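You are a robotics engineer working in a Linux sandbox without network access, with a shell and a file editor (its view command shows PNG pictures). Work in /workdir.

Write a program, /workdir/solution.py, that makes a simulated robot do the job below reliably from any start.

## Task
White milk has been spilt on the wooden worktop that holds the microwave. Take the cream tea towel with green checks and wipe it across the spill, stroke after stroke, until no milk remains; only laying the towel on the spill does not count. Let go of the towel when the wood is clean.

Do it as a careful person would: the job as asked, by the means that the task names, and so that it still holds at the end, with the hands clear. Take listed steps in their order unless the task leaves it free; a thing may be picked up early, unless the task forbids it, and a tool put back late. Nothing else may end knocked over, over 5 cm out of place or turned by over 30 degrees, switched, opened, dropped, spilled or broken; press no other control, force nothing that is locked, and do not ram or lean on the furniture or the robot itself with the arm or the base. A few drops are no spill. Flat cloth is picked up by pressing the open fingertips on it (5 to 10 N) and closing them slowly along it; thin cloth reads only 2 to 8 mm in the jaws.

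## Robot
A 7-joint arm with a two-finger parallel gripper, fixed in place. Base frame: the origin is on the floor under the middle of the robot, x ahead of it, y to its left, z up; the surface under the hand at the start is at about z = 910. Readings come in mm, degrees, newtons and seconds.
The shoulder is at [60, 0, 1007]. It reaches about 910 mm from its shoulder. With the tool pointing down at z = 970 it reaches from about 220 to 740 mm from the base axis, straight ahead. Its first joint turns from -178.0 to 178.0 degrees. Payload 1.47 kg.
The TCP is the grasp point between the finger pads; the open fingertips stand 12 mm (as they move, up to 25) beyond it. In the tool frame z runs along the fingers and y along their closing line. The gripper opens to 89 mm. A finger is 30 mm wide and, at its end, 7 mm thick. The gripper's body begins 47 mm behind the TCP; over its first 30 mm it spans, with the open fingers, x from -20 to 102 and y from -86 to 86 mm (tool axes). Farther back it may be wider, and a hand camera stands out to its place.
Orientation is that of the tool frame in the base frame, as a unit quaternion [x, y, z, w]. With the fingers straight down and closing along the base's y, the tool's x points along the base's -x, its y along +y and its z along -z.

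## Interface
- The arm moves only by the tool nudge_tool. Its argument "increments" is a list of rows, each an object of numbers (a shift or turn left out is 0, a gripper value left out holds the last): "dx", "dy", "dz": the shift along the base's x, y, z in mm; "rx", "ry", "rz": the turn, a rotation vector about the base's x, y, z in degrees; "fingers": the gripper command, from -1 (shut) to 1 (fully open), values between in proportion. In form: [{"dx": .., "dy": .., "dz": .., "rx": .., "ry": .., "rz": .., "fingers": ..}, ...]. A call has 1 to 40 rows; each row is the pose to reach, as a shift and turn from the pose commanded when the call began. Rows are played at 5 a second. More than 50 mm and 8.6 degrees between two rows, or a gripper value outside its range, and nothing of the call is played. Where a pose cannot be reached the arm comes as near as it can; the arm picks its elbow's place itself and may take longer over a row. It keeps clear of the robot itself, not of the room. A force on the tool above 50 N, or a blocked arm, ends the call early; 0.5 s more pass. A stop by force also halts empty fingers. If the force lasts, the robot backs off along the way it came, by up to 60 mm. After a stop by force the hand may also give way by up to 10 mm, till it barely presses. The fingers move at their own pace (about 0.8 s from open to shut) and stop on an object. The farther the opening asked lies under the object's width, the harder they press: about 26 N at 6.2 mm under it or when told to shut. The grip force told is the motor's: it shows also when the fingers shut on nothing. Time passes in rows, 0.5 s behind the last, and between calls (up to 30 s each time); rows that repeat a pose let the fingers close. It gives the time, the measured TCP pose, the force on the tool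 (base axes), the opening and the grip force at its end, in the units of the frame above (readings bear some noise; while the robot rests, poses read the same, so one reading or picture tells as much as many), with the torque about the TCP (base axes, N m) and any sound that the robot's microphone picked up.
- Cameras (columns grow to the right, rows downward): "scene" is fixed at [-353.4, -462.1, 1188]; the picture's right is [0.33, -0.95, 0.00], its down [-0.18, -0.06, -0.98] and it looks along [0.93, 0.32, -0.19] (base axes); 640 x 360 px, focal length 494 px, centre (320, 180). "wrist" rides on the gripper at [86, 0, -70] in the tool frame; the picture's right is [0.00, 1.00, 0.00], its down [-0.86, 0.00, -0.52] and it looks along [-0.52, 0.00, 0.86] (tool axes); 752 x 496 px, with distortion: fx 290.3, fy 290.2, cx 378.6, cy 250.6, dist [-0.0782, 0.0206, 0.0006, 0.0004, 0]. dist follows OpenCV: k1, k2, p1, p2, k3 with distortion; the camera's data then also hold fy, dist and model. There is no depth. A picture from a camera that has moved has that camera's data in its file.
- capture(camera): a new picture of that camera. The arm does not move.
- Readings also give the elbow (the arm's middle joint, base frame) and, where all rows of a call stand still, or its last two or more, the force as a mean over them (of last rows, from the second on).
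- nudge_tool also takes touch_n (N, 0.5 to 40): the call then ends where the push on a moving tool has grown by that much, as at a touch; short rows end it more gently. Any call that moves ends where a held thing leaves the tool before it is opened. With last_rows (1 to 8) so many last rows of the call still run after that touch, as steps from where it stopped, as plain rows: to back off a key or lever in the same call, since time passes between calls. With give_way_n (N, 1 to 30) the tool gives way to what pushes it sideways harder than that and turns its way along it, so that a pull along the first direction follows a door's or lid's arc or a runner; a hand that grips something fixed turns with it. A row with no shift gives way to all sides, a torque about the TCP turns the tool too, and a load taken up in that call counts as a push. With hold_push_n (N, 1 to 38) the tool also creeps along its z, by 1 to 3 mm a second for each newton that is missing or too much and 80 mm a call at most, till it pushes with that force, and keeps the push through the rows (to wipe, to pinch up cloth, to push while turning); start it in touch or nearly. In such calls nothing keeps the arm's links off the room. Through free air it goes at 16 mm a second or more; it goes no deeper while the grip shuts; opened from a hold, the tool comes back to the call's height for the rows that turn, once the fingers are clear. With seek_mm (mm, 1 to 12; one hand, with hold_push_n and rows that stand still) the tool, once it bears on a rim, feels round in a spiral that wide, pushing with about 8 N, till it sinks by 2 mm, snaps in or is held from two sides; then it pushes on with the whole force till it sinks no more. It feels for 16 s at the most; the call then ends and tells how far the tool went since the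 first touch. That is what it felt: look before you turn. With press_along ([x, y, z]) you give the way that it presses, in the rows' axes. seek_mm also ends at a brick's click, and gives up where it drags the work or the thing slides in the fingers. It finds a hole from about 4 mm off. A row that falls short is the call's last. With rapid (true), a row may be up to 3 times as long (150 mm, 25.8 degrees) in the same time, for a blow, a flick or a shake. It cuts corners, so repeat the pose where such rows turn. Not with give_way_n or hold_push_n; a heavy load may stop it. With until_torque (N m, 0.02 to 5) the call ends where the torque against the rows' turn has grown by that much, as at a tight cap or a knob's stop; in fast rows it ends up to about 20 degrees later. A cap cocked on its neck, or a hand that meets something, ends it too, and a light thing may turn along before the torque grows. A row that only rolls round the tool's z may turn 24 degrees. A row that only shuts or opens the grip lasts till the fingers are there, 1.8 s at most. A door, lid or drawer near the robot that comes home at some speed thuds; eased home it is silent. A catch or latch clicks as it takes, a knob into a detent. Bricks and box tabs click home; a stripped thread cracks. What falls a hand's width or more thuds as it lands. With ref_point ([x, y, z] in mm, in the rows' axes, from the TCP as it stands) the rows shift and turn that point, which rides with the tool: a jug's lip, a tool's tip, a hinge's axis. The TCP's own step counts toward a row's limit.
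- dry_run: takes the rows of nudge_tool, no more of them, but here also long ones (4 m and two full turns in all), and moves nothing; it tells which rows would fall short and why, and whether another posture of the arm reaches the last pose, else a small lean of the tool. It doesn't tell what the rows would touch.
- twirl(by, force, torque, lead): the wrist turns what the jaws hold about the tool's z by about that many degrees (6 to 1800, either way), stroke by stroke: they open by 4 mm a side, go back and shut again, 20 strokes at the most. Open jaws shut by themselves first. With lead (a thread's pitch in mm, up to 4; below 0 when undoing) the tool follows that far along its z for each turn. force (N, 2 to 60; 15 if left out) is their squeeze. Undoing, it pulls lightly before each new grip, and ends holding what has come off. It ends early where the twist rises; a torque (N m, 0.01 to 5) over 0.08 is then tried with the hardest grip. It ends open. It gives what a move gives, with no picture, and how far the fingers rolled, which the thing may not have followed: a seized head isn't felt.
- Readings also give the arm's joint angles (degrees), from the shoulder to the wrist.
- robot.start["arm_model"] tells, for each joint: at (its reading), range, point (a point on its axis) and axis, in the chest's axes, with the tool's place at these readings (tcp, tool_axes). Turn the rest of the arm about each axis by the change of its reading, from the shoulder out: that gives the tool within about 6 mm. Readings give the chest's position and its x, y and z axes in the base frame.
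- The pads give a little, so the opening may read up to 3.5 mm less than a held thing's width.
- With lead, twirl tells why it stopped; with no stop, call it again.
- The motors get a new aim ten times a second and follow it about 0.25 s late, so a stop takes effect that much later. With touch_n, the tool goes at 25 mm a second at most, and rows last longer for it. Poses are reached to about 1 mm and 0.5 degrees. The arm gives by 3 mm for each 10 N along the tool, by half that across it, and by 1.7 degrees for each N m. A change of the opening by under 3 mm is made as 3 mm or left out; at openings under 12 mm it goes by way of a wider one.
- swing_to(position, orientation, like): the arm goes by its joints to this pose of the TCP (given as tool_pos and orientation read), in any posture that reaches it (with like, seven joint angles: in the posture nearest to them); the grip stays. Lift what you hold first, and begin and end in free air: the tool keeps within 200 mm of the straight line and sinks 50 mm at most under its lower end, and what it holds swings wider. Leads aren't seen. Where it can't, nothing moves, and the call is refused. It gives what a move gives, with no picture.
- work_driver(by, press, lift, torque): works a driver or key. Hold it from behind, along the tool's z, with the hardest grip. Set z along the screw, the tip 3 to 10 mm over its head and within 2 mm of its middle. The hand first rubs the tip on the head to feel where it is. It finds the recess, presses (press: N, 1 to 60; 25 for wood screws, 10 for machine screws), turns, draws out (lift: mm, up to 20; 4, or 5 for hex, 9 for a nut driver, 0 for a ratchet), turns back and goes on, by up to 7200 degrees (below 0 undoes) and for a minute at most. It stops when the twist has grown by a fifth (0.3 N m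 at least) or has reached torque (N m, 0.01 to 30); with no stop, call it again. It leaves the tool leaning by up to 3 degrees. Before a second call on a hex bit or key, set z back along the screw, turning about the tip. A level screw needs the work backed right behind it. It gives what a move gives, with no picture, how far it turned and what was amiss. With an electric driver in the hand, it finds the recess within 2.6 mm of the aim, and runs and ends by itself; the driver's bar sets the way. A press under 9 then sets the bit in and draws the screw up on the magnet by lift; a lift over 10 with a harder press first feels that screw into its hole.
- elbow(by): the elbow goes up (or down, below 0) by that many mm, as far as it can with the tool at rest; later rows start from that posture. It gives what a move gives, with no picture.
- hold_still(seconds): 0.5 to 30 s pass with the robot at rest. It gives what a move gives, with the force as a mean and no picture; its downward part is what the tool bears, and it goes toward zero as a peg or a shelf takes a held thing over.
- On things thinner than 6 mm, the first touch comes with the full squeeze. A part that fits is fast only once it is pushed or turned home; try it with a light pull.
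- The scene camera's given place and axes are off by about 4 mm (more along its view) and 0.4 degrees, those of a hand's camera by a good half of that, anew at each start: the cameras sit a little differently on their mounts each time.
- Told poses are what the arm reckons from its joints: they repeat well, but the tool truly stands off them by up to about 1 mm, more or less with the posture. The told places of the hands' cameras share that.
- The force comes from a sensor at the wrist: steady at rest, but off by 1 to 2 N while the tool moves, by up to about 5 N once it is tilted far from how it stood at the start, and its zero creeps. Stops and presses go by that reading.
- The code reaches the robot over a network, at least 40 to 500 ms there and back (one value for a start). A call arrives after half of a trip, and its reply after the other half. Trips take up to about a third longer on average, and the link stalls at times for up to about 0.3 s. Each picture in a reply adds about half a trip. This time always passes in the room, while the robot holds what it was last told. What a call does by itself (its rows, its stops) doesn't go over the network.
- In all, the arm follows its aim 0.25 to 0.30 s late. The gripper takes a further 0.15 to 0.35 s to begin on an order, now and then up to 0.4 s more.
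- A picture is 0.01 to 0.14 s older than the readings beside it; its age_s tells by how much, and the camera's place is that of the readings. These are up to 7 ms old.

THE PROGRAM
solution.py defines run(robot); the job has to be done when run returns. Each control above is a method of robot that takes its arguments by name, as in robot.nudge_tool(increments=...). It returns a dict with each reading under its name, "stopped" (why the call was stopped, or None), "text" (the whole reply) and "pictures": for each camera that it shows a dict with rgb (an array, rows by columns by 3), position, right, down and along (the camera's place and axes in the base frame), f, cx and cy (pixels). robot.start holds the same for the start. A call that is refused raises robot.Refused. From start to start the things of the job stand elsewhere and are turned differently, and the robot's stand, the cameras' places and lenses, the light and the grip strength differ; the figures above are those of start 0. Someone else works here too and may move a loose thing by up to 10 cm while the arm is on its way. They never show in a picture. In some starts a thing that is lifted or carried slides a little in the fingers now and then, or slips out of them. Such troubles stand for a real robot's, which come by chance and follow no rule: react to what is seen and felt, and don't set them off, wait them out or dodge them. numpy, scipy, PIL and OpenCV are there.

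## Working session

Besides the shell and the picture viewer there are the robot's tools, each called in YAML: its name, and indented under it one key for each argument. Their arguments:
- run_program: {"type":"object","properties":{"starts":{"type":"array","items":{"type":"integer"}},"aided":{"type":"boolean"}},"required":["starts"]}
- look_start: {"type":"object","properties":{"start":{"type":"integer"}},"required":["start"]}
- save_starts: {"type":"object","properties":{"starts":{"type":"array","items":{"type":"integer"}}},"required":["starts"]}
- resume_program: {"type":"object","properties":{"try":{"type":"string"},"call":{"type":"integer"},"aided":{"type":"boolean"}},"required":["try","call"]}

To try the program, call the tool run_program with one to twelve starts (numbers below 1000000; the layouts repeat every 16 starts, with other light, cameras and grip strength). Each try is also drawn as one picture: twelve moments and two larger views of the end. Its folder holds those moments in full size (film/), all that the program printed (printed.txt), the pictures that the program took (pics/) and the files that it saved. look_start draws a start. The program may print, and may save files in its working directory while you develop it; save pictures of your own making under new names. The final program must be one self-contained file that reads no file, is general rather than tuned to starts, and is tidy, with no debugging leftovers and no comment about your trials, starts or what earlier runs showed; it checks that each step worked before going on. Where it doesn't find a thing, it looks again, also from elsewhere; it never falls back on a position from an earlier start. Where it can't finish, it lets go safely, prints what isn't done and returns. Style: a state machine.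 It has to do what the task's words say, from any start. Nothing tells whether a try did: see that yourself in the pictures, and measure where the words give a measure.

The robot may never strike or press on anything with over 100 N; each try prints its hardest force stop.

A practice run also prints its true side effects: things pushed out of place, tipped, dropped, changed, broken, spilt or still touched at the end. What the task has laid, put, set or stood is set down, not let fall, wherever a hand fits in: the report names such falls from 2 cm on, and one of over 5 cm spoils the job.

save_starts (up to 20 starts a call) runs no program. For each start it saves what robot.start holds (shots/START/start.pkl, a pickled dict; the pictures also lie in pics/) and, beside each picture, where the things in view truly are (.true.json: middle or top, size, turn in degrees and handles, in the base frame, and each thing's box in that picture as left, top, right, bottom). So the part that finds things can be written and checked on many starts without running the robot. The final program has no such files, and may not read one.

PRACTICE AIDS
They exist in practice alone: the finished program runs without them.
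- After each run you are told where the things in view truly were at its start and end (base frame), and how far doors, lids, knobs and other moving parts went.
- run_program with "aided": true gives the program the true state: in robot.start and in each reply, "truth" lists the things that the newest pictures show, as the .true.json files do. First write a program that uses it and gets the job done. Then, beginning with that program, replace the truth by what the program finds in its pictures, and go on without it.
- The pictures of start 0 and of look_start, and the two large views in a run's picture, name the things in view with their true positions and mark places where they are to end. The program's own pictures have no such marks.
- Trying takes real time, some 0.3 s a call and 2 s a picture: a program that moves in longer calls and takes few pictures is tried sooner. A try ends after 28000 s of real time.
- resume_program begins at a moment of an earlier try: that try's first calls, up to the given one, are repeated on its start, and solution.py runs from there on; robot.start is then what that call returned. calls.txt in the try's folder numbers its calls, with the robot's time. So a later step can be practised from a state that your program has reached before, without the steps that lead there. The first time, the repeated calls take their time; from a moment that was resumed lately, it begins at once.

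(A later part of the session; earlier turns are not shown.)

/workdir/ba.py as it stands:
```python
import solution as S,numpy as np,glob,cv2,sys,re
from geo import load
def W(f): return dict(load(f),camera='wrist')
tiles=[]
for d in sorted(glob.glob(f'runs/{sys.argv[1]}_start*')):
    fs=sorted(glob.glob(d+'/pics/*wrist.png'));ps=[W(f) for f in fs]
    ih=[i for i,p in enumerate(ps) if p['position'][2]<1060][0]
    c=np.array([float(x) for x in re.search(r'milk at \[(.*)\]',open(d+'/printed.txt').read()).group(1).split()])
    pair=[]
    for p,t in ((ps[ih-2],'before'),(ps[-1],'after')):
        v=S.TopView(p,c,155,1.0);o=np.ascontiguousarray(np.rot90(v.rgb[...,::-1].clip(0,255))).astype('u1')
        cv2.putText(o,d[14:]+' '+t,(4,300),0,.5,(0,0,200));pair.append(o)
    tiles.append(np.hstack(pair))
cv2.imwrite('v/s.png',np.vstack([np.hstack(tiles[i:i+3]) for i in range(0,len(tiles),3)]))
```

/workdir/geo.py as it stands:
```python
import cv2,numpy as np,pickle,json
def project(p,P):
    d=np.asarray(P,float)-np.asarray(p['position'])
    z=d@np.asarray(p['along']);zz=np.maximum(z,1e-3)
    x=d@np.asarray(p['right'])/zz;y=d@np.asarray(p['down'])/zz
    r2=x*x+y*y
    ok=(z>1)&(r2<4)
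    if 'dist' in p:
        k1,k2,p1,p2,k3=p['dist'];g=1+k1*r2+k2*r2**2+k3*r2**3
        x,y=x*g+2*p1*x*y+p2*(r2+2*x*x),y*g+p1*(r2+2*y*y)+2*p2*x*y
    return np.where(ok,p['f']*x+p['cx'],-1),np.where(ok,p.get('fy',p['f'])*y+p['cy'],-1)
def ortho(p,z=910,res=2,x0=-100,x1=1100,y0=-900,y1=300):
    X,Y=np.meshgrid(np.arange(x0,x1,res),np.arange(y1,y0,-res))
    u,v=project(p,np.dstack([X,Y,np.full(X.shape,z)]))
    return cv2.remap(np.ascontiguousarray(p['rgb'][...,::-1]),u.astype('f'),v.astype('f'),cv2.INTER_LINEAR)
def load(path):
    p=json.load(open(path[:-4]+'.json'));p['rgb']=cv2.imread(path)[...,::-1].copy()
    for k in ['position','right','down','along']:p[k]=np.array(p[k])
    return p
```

View /workdir/v/s.png

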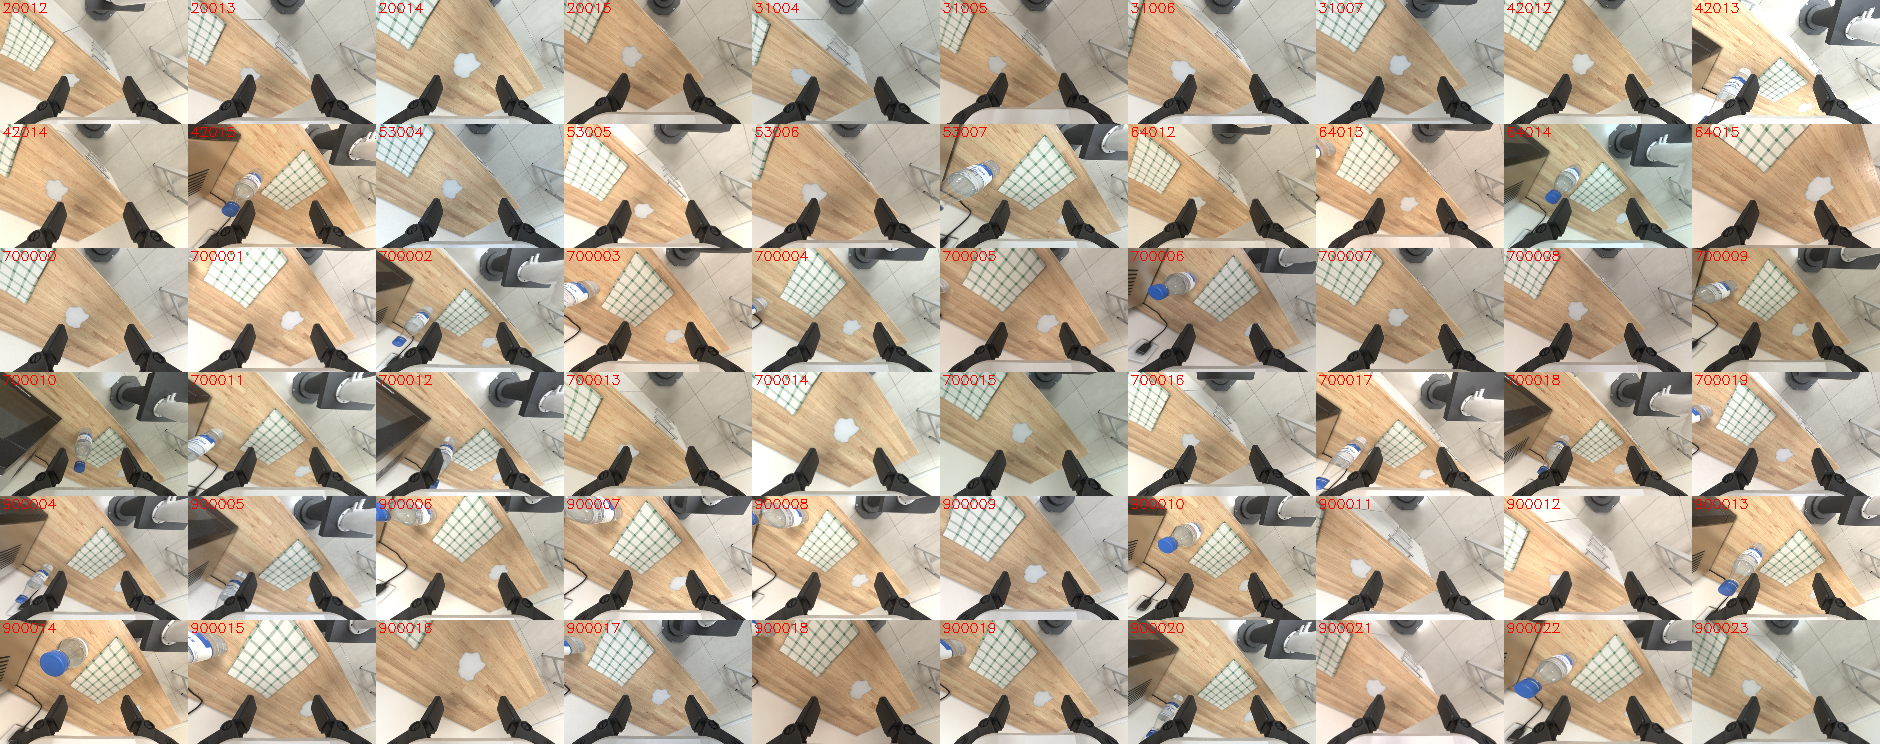

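run_program:
  starts: [42013,900012,900013,900014,700010,64014,700015,53004,700006,700017,53007,700019]

```text
start 42013: the program ran to its end; ended at 71 s after 41 calls; force stops 0; side effects: none; picture: runs/014_start42013/film.png
truly, at the start (base frame, mm): tea towel middle [337.0, -456.0, 913.0], its own corners [[165.0, -428.0, 911.0], [171.0, -431.0, 913.0], [170.0, -430.0, 915.0], [173.0, -423.0, 917.0]], 26% lying open; lid middle [251.0, -604.0, 1120.0], turned -115.0 degrees; water bottle middle [251.0, -604.0, 1016.0], turned -115.0 degrees; microwave door middle [3.0, -786.0, 1051.0], turned to 0.0 degrees (shut 0.0, open 100.0)
truly, at the end (base frame, mm): tea towel middle [334.0, -456.0, 926.0], its own corners [[314.0, -390.0, 911.0], [309.0, -395.0, 911.0], [292.0, -417.0, 911.0], [287.0, -422.0, 911.0]], 13% lying open; lid middle [251.0, -604.0, 1120.0], turned -115.0 degrees; water bottle middle [251.0, -604.0, 1016.0], turned -115.0 degrees
truly, parts that move: microwave door turns from 0 (shut) to 100 (open) degrees: 0 at the start, 0 to 0 on the way, 0 at the end
   0.0 s  FIND_SPILL
milk at [ 589. -261.]
   6.0 s  FIND_TOWEL
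towel at [ 331. -452.]
   7.8 s  APPROACH
  10.8 s  GRASP
  20.2 s  WIPE
  51.1 s  INSPECT
  56.5 s  PUT_DOWN
  66.8 s  VERIFY
Done: the wood is clean and the towel is let go.

start 900012: the program ran to its end; ended at 83 s after 39 calls; force stops 0; side effects: none; picture: runs/014_start900012/film.png
truly, at the start (base frame, mm): tea towel middle [337.0, -456.0, 913.0], its own corners [[165.0, -428.0, 911.0], [171.0, -431.0, 913.0], [170.0, -430.0, 915.0], [173.0, -423.0, 917.0]], 26% lying open
truly, at the end (base frame, mm): tea towel middle [339.0, -451.0, 925.0], its own corners [[308.0, -381.0, 911.0], [301.0, -387.0, 911.0], [223.0, -432.0, 911.0], [217.0, -435.0, 912.0]], 14% lying open; lid middle [244.0, -597.0, 1120.0], turned -115.0 degrees; water bottle middle [244.0, -597.0, 1016.0], turned -115.0 degrees
truly, parts that move: top counter drawer slides from 0 (shut) to 475 (open) mm: 0 at the start, 0 to 0 on the way, 0 at the end
   0.0 s  FIND_SPILL
milk at [ 586. -263.]
   7.2 s  FIND_TOWEL
towel at [ 328. -452.]
  10.3 s  APPROACH
  14.2 s  GRASP
  24.6 s  WIPE
  59.3 s  INSPECT
  64.3 s  PUT_DOWN
  76.7 s  VERIFY
Done: the wood is clean and the towel is let go.

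start 900013: the program ran to its end; ended at 72 s after 39 calls; force stops 0; side effects: none; picture: runs/014_start900013/film.png
truly, at the start (base frame, mm): tea towel middle [337.0, -456.0, 913.0], its own corners [[165.0, -428.0, 911.0], [171.0, -431.0, 913.0], [170.0, -430.0, 915.0], [173.0, -423.0, 917.0]], 26% lying open; lid middle [251.0, -604.0, 1120.0], turned -115.0 degrees; water bottle middle [251.0, -604.0, 1016.0], turned -115.0 degrees; microwave door middle [3.0, -786.0, 1051.0], turned to 0.0 degrees (shut 0.0, open 100.0)
truly, at the end (base frame, mm): tea towel middle [334.0, -448.0, 927.0], its own corners [[320.0, -367.0, 911.0], [314.0, -372.0, 911.0], [309.0, -390.0, 911.0], [223.0, -414.0, 911.0]], 13% lying open; lid middle [251.0, -604.0, 1120.0], turned -115.0 degrees; water bottle middle [251.0, -604.0, 1016.0], turned -115.0 degrees
truly, parts that move: microwave door turns from 0 (shut) to 100 (open) degrees: 0 at the start, 0 to 0 on the way, 0 at the end
   0.0 s  FIND_SPILL
milk at [ 584. -258.]
   6.2 s  FIND_TOWEL
towel at [ 328. -448.]
   9.0 s  APPROACH
  12.7 s  GRASP
  21.8 s  WIPE
  53.3 s  INSPECT
  57.5 s  PUT_DOWN
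  67.5 s  VERIFY
Done: the wood is clean and the towel is let go.

start 900014: the program ran to its end; ended at 72 s after 41 calls; force stops 0; side effects: none; picture: runs/014_start900014/film.png
truly, at the start (base frame, mm): tea towel middle [266.0, -385.0, 913.0], its own corners [[94.0, -357.0, 911.0], [100.0, -360.0, 913.0], [100.0, -360.0, 915.0], [102.0, -352.0, 917.0]], 26% lying open; lid middle [135.0, -488.0, 1120.0], turned -115.0 degrees; water bottle middle [135.0, -488.0, 1016.0], turned -115.0 degrees; microwave door middle [-67.0, -716.0, 1051.0], turned to 0.0 degrees (shut 0.0, open 100.0); microwave plug middle [473.0, -783.0, 1080.0], turned -135.0 degrees
truly, at the end (base frame, mm): tea towel middle [286.0, -369.0, 926.0], its own corners [[265.0, -294.0, 911.0], [250.0, -311.0, 911.0], [231.0, -329.0, 911.0], [192.0, -322.0, 912.0]], 14% lying open; lid middle [135.0, -488.0, 1120.0], turned -115.0 degrees; water bottle middle [135.0, -488.0, 1016.0], turned -115.0 degrees
truly, parts that move: microwave door turns from 0 (shut) to 100 (open) degrees: 0 at the start, 0 to 0 on the way, 0 at the end
   0.0 s  FIND_SPILL
milk at [ 517. -188.]
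   6.6 s  FIND_TOWEL
towel at [ 259. -379.]
   8.7 s  APPROACH
  11.6 s  GRASP
  21.6 s  WIPE
  53.5 s  INSPECT
  58.2 s  PUT_DOWN
  68.4 s  VERIFY
Done: the wood is clean and the towel is let go.

start 700010: the program ran to its end; ended at 80 s after 39 calls; force stops 0; side effects: none; picture: runs/014_start700010/film.png
truly, at the start (base frame, mm): tea towel middle [301.0, -420.0, 913.0], its own corners [[130.0, -392.0, 911.0], [136.0, -395.0, 913.0], [135.0, -395.0, 915.0], [137.0, -388.0, 917.0]], 26% lying open; lid middle [161.0, -514.0, 1120.0], turned -115.0 degrees; water bottle middle [161.0, -514.0, 1016.0], turned -115.0 degrees; microwave door middle [-32.0, -751.0, 1051.0], turned to 0.0 degrees (shut 0.0, open 100.0)
truly, at the end (base frame, mm): tea towel middle [323.0, -400.0, 927.0], its own corners [[295.0, -308.0, 911.0], [298.0, -313.0, 912.0], [283.0, -320.0, 911.0], [251.0, -322.0, 911.0]], 14% lying open; lid middle [161.0, -514.0, 1120.0], turned -115.0 degrees; water bottle middle [161.0, -514.0, 1016.0], turned -115.0 degrees
truly, parts that move: microwave door turns from 0 (shut) to 100 (open) degrees: 0 at the start, 0 to 0 on the way, 0 at the end
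   0.0 s  FIND_SPILL
milk at [ 550. -223.]
   6.5 s  FIND_TOWEL
towel at [ 295. -413.]
   9.3 s  APPROACH
  12.9 s  GRASP
  23.0 s  WIPE
  57.4 s  INSPECT
  62.1 s  PUT_DOWN
  74.2 s  VERIFY
Done: the wood is clean and the towel is let go.

start 64014: the program ran to its end; ended at 79 s after 39 calls; force stops 0; side effects: none; picture: runs/014_start64014/film.png
truly, at the start (base frame, mm): tea towel middle [266.0, -385.0, 913.0], its own corners [[94.0, -357.0, 911.0], [100.0, -360.0, 913.0], [100.0, -360.0, 915.0], [102.0, -352.0, 917.0]], 26% lying open; lid middle [135.0, -488.0, 1120.0], turned -115.0 degrees; water bottle middle [135.0, -488.0, 1016.0], turned -115.0 degrees; microwave door middle [-67.0, -716.0, 1051.0], turned to 0.0 degrees (shut 0.0, open 100.0)
truly, at the end (base frame, mm): tea towel middle [271.0, -373.0, 928.0], its own corners [[269.0, -286.0, 911.0], [266.0, -298.0, 911.0], [249.0, -318.0, 911.0], [220.0, -294.0, 911.0]], 12% lying open; lid middle [135.0, -488.0, 1120.0], turned -115.0 degrees; water bottle middle [135.0, -488.0, 1016.0], turned -115.0 degrees
truly, parts that move: microwave door turns from 0 (shut) to 100 (open) degrees: 0 at the start, 0 to 0 on the way, 0 at the end
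   0.0 s  FIND_SPILL
milk at [ 516. -191.]
   6.5 s  FIND_TOWEL
towel at [ 256. -382.]
   9.5 s  APPROACH
  13.3 s  GRASP
  22.4 s  WIPE
  56.5 s  INSPECT
  61.4 s  PUT_DOWN
  73.0 s  VERIFY
Done: the wood is clean and the towel is let go.

start 700015: the program ran to its end; ended at 72 s after 37 calls; force stops 0; side effects: none; picture: runs/014_start700015/film.png
truly, at the start (base frame, mm): tea towel middle [231.0, -420.0, 913.0], its own corners [[59.0, -392.0, 911.0], [65.0, -395.0, 913.0], [64.0, -395.0, 915.0], [67.0, -388.0, 917.0]], 26% lying open
truly, at the end (base frame, mm): tea towel middle [235.0, -416.0, 926.0], its own corners [[230.0, -331.0, 911.0], [225.0, -337.0, 912.0], [199.0, -352.0, 911.0], [196.0, -359.0, 912.0]], 14% lying open; lid middle [166.0, -590.0, 1120.0], turned -115.0 degrees; water bottle middle [166.0, -590.0, 1016.0], turned -115.0 degrees
truly, parts that move: top counter drawer slides from 0 (shut) to 475 (open) mm: 0 at the start, 0 to 0 on the way, 0 at the end; second counter drawer slides from 0 (shut) to 475 (open) mm: 0 at the start, 0 to 0 on the way, 0 at the end
   0.0 s  FIND_SPILL
milk at [ 483. -222.]
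   5.2 s  FIND_TOWEL
towel at [ 223. -413.]
   7.6 s  APPROACH
  10.6 s  GRASP
  20.3 s  WIPE
  53.4 s  INSPECT
  56.7 s  PUT_DOWN
  67.2 s  VERIFY
Done: the wood is clean and the towel is let go.

start 53004: the program ran to its end; ended at 70 s after 38 calls; force stops 0; side effects: none; picture: runs/014_start53004/film.png
truly, at the start (base frame, mm): tea towel middle [336.0, -456.0, 913.0], its own corners [[165.0, -428.0, 911.0], [171.0, -431.0, 913.0], [170.0, -431.0, 915.0], [172.0, -423.0, 917.0]], 26% lying open
truly, at the end (base frame, mm): tea towel middle [344.0, -448.0, 927.0], its own corners [[345.0, -376.0, 911.0], [333.0, -394.0, 911.0], [323.0, -405.0, 911.0], [301.0, -412.0, 911.0]], 13% lying open; lid middle [244.0, -598.0, 1120.0], turned -115.0 degrees; water bottle middle [244.0, -598.0, 1016.0], turned -115.0 degrees
truly, parts that move: top counter drawer slides from 0 (shut) to 475 (open) mm: 0 at the start, 0 to 0 on the way, 0 at the end; second counter drawer slides from 0 (shut) to 475 (open) mm: 0 at the start, 0 to 0 on the way, 0 at the end; third counter drawer slides from 0 (shut) to 475 (open) mm: 0 at the start, 0 to 0 on the way, 0 at the end
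   0.0 s  FIND_SPILL
milk at [ 589. -259.]
   6.1 s  FIND_TOWEL
towel at [ 333. -452.]
   8.8 s  APPROACH
  12.3 s  GRASP
  21.9 s  WIPE
  52.4 s  INSPECT
  56.3 s  PUT_DOWN
  65.8 s  VERIFY
Done: the wood is clean and the towel is let go.

start 700006: the program ran to its end; ended at 75 s after 38 calls; force stops 0; side effects: none; picture: runs/014_start700006/film.png
truly, at the start (base frame, mm): tea towel middle [266.0, -385.0, 913.0], its own corners [[94.0, -357.0, 911.0], [100.0, -360.0, 913.0], [100.0, -360.0, 915.0], [102.0, -352.0, 917.0]], 26% lying open; lid middle [185.0, -539.0, 1120.0], turned -115.0 degrees; water bottle middle [185.0, -539.0, 1016.0], turned -115.0 degrees
truly, at the end (base frame, mm): tea towel middle [285.0, -370.0, 927.0], its own corners [[261.0, -287.0, 911.0], [266.0, -296.0, 913.0], [231.0, -321.0, 912.0], [231.0, -328.0, 913.0]], 14% lying open; lid middle [185.0, -539.0, 1120.0], turned -115.0 degrees; water bottle middle [185.0, -539.0, 1016.0], turned -115.0 degrees
   0.0 s  FIND_SPILL
milk at [ 516. -185.]
   5.6 s  FIND_TOWEL
towel at [ 259. -375.]
   7.7 s  APPROACH
  10.9 s  GRASP
  21.0 s  WIPE
  54.3 s  INSPECT
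  57.7 s  PUT_DOWN
  68.7 s  VERIFY
Done: the wood is clean and the towel is let go.

start 700017: the program ran to its end; ended at 75 s after 39 calls; force stops 0; side effects: none; picture: runs/014_start700017/film.png
truly, at the start (base frame, mm): tea towel middle [266.0, -456.0, 913.0], its own corners [[94.0, -428.0, 911.0], [100.0, -431.0, 913.0], [99.0, -431.0, 915.0], [102.0, -423.0, 917.0]], 26% lying open; lid middle [209.0, -633.0, 1120.0], turned -115.0 degrees; water bottle middle [209.0, -633.0, 1016.0], turned -115.0 degrees; microwave door middle [-68.0, -786.0, 1051.0], turned to 0.0 degrees (shut 0.0, open 100.0)
truly, at the end (base frame, mm): tea towel middle [270.0, -450.0, 927.0], its own corners [[263.0, -371.0, 911.0], [244.0, -368.0, 911.0], [235.0, -375.0, 911.0], [232.0, -378.0, 911.0]], 13% lying open; lid middle [209.0, -633.0, 1120.0], turned -115.0 degrees; water bottle middle [209.0, -633.0, 1016.0], turned -115.0 degrees
truly, parts that move: microwave door turns from 0 (shut) to 100 (open) degrees: 0 at the start, 0 to 0 on the way, 0 at the end
   0.0 s  FIND_SPILL
milk at [ 515. -261.]
   6.1 s  FIND_TOWEL
towel at [ 257. -450.]
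   8.4 s  APPROACH
  11.7 s  GRASP
  21.7 s  WIPE
  54.4 s  INSPECT
  58.7 s  PUT_DOWN
  70.7 s  VERIFY
Done: the wood is clean and the towel is let go.

start 53007: the program ran to its end; ended at 77 s after 38 calls; force stops 0; side effects: none; picture: runs/014_start53007/film.png
truly, at the start (base frame, mm): tea towel middle [231.0, -420.0, 913.0], its own corners [[59.0, -392.0, 911.0], [65.0, -395.0, 913.0], [64.0, -395.0, 915.0], [67.0, -388.0, 917.0]], 26% lying open; lid middle [166.0, -590.0, 1120.0], turned -115.0 degrees; water bottle middle [166.0, -590.0, 1016.0], turned -115.0 degrees; microwave door middle [-103.0, -751.0, 1051.0], turned to 0.0 degrees (shut 0.0, open 100.0)
truly, at the end (base frame, mm): tea towel middle [240.0, -413.0, 926.0], its own corners [[231.0, -310.0, 911.0], [223.0, -318.0, 911.0], [204.0, -337.0, 911.0], [197.0, -337.0, 913.0]], 14% lying open; lid middle [166.0, -590.0, 1120.0], turned -115.0 degrees; water bottle middle [166.0, -590.0, 1016.0], turned -115.0 degrees
truly, parts that move: microwave door turns from 0 (shut) to 100 (open) degrees: 0 at the start, 0 to 0 on the way, 0 at the end
   0.0 s  FIND_SPILL
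milk at [ 478. -227.]
   6.5 s  FIND_TOWEL
towel at [ 221. -415.]
   9.4 s  APPROACH
  13.1 s  GRASP
  23.0 s  WIPE
  57.0 s  INSPECT
  60.7 s  PUT_DOWN
  72.0 s  VERIFY
Done: the wood is clean and the towel is let go.

start 700019: the program ran to its end; ended at 83 s after 39 calls; force stops 0; side effects: none; picture: runs/014_start700019/film.png
truly, at the start (base frame, mm): tea towel middle [372.0, -420.0, 913.0], its own corners [[200.0, -392.0, 911.0], [206.0, -395.0, 913.0], [206.0, -395.0, 915.0], [208.0, -387.0, 917.0]], 26% lying open; lid middle [318.0, -600.0, 1120.0], turned -115.0 degrees; water bottle middle [318.0, -600.0, 1016.0], turned -115.0 degrees
truly, at the end (base frame, mm): tea towel middle [384.0, -408.0, 926.0], its own corners [[383.0, -306.0, 911.0], [381.0, -318.0, 911.0], [358.0, -319.0, 911.0], [297.0, -328.0, 911.0]], 14% lying open; lid middle [318.0, -600.0, 1120.0], turned -115.0 degrees; water bottle middle [318.0, -600.0, 1016.0], turned -115.0 degrees
   0.0 s  FIND_SPILL
milk at [ 622. -224.]
   8.5 s  FIND_TOWEL
towel at [ 367. -416.]
  12.9 s  APPROACH
  16.8 s  GRASP
  26.8 s  WIPE
  61.2 s  INSPECT
  65.0 s  PUT_DOWN
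  77.0 s  VERIFY
Done: the wood is clean and the towel is let go.
```

```bash
cd /workdir && python3 ba.py 014; python3 - <<'E'
import cv2,glob,numpy as np
t=[]
for d in sorted(glob.glob('runs/014_start*')):
    o=cv2.resize(cv2.imread(d+'/film.png')[620:980,:640],(480,270));cv2.putText(o,d[14:],(4,262),0,.5,(0,0,200));t.append(o)
cv2.imwrite('v/b.png',np.vstack([np.hstack(t[i:i+4]) for i in (0,4,8)]))
E
cmp solution.py runs/014_start42013/solution.py && cmp solution.py runs/010_start1600/solution.py && echo same; tail -75 solution.py
```

```text
same
        for swing in (0, -35, -70, 35, 70):
            out = turned(self.start_way, swing)
            self.arm.travel(SHOULDER[:2] + 380 * out, TRAVEL_Z + 60, out)
            yield TopView(self.arm.picture("wrist"))
            yield TopView(self.arm.picture("scene"))

    def choose_stroke_way(self, towel_centre):
        self.along = unit(self.spill.centre - towel_centre)
        self.across = turned(self.along, 90)
        if self.across @ (towel_centre - SHOULDER[:2]) < 0:
            self.across = -self.across

    def roomy_spot(self, spots, wanted, view, harmless):
        """Of these spots, the nearest to the wanted one that leaves the hand room."""
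        outline = np.array([HAND_SIDE * self.along, -HAND_SIDE * self.along,
                            HAND_FRONT * self.across, -HAND_BACK * self.across])
        gap = view.distance(view.obstacles(harmless))[view.cells(spots[:, None] + outline)].min(axis=1)
        detour = np.linalg.norm(spots - wanted, axis=1)
        return spots[np.argmax(np.minimum(gap, SAFE_GAP) - 0.5 * detour)]

    def plan_round(self, middle):
        """Strokes to and fro over the whole spill, in lanes on either side of a point."""
        view, centre = self.spill_view, self.spill.centre
        milk = view.mask_of(self.spill)
        # A thing's foot, unlike glare, shows at the same place in both views.
        room = view.distance(view.obstacles(milk) & self.towel_view.obstacles(milk))
        near, far = self.spill.span(self.along)
        left, right = self.spill.span(self.across)

        def stroke_end(lane, edge):
            for overrun in np.linspace(OVERRUN, 0, 9):
                end = centre + lane * self.across + (edge + np.sign(edge) * overrun) * self.along
                if room[view.cells(end)] > HAND_FRONT:
                    break
            return end

        self.strokes = []
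        for share in LANES:
            lane = np.clip((middle - centre) @ self.across + share * (right - left) / 2, left, right)
            self.strokes += [stroke_end(lane, far), stroke_end(lane, near)]
        self.rounds += 1

    def lay_towel(self, xy):
        """Lower the hanging towel on a slant, so that it lies down behind the hand."""
        return (self.arm.move(xy, HOVER_Z, step=CARRY_STEP) and self.arm.touch_down()
                and self.arm.holds_cloth)

    def let_go(self):
        """Open, rise, and see that the towel has not come along on a finger."""
        spot = self.arm.xy
        for _ in range(3):
            self.arm.release()
            self.arm.rise()
            picture = self.arm.picture("wrist")
            towel = TopView(picture).towel()
            clings = towel is not None and min(map(towel.distance, self.arm.behind_fingertips(picture))) < 40
            if self.arm.is_open and not clings:
                return
            self.arm.move(spot, HOVER_Z - 25, step=CARRY_STEP)
            self.arm.move(spot + 70 * self.along, HOVER_Z, step=CARRY_STEP)
        raise Failure("the towel does not come off the fingers")

    def give_up(self, trouble):
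        """Set down what is held, clear the worktop and tell what is left undone."""
        left = "the hand may not be clear" if self.clean else "the milk is not known to be wiped up"
        print(f"Not done: {left}, because {trouble}.")
        try:
            self.arm.release()
            self.arm.rise()
        except (Failure, self.arm.robot.Refused) as more:
            print(f"The hand could not be drawn back: {more}.")


def run(robot):
    Job(robot).run()
```

View /workdir/v/s.png

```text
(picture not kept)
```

View /workdir/v/b.png

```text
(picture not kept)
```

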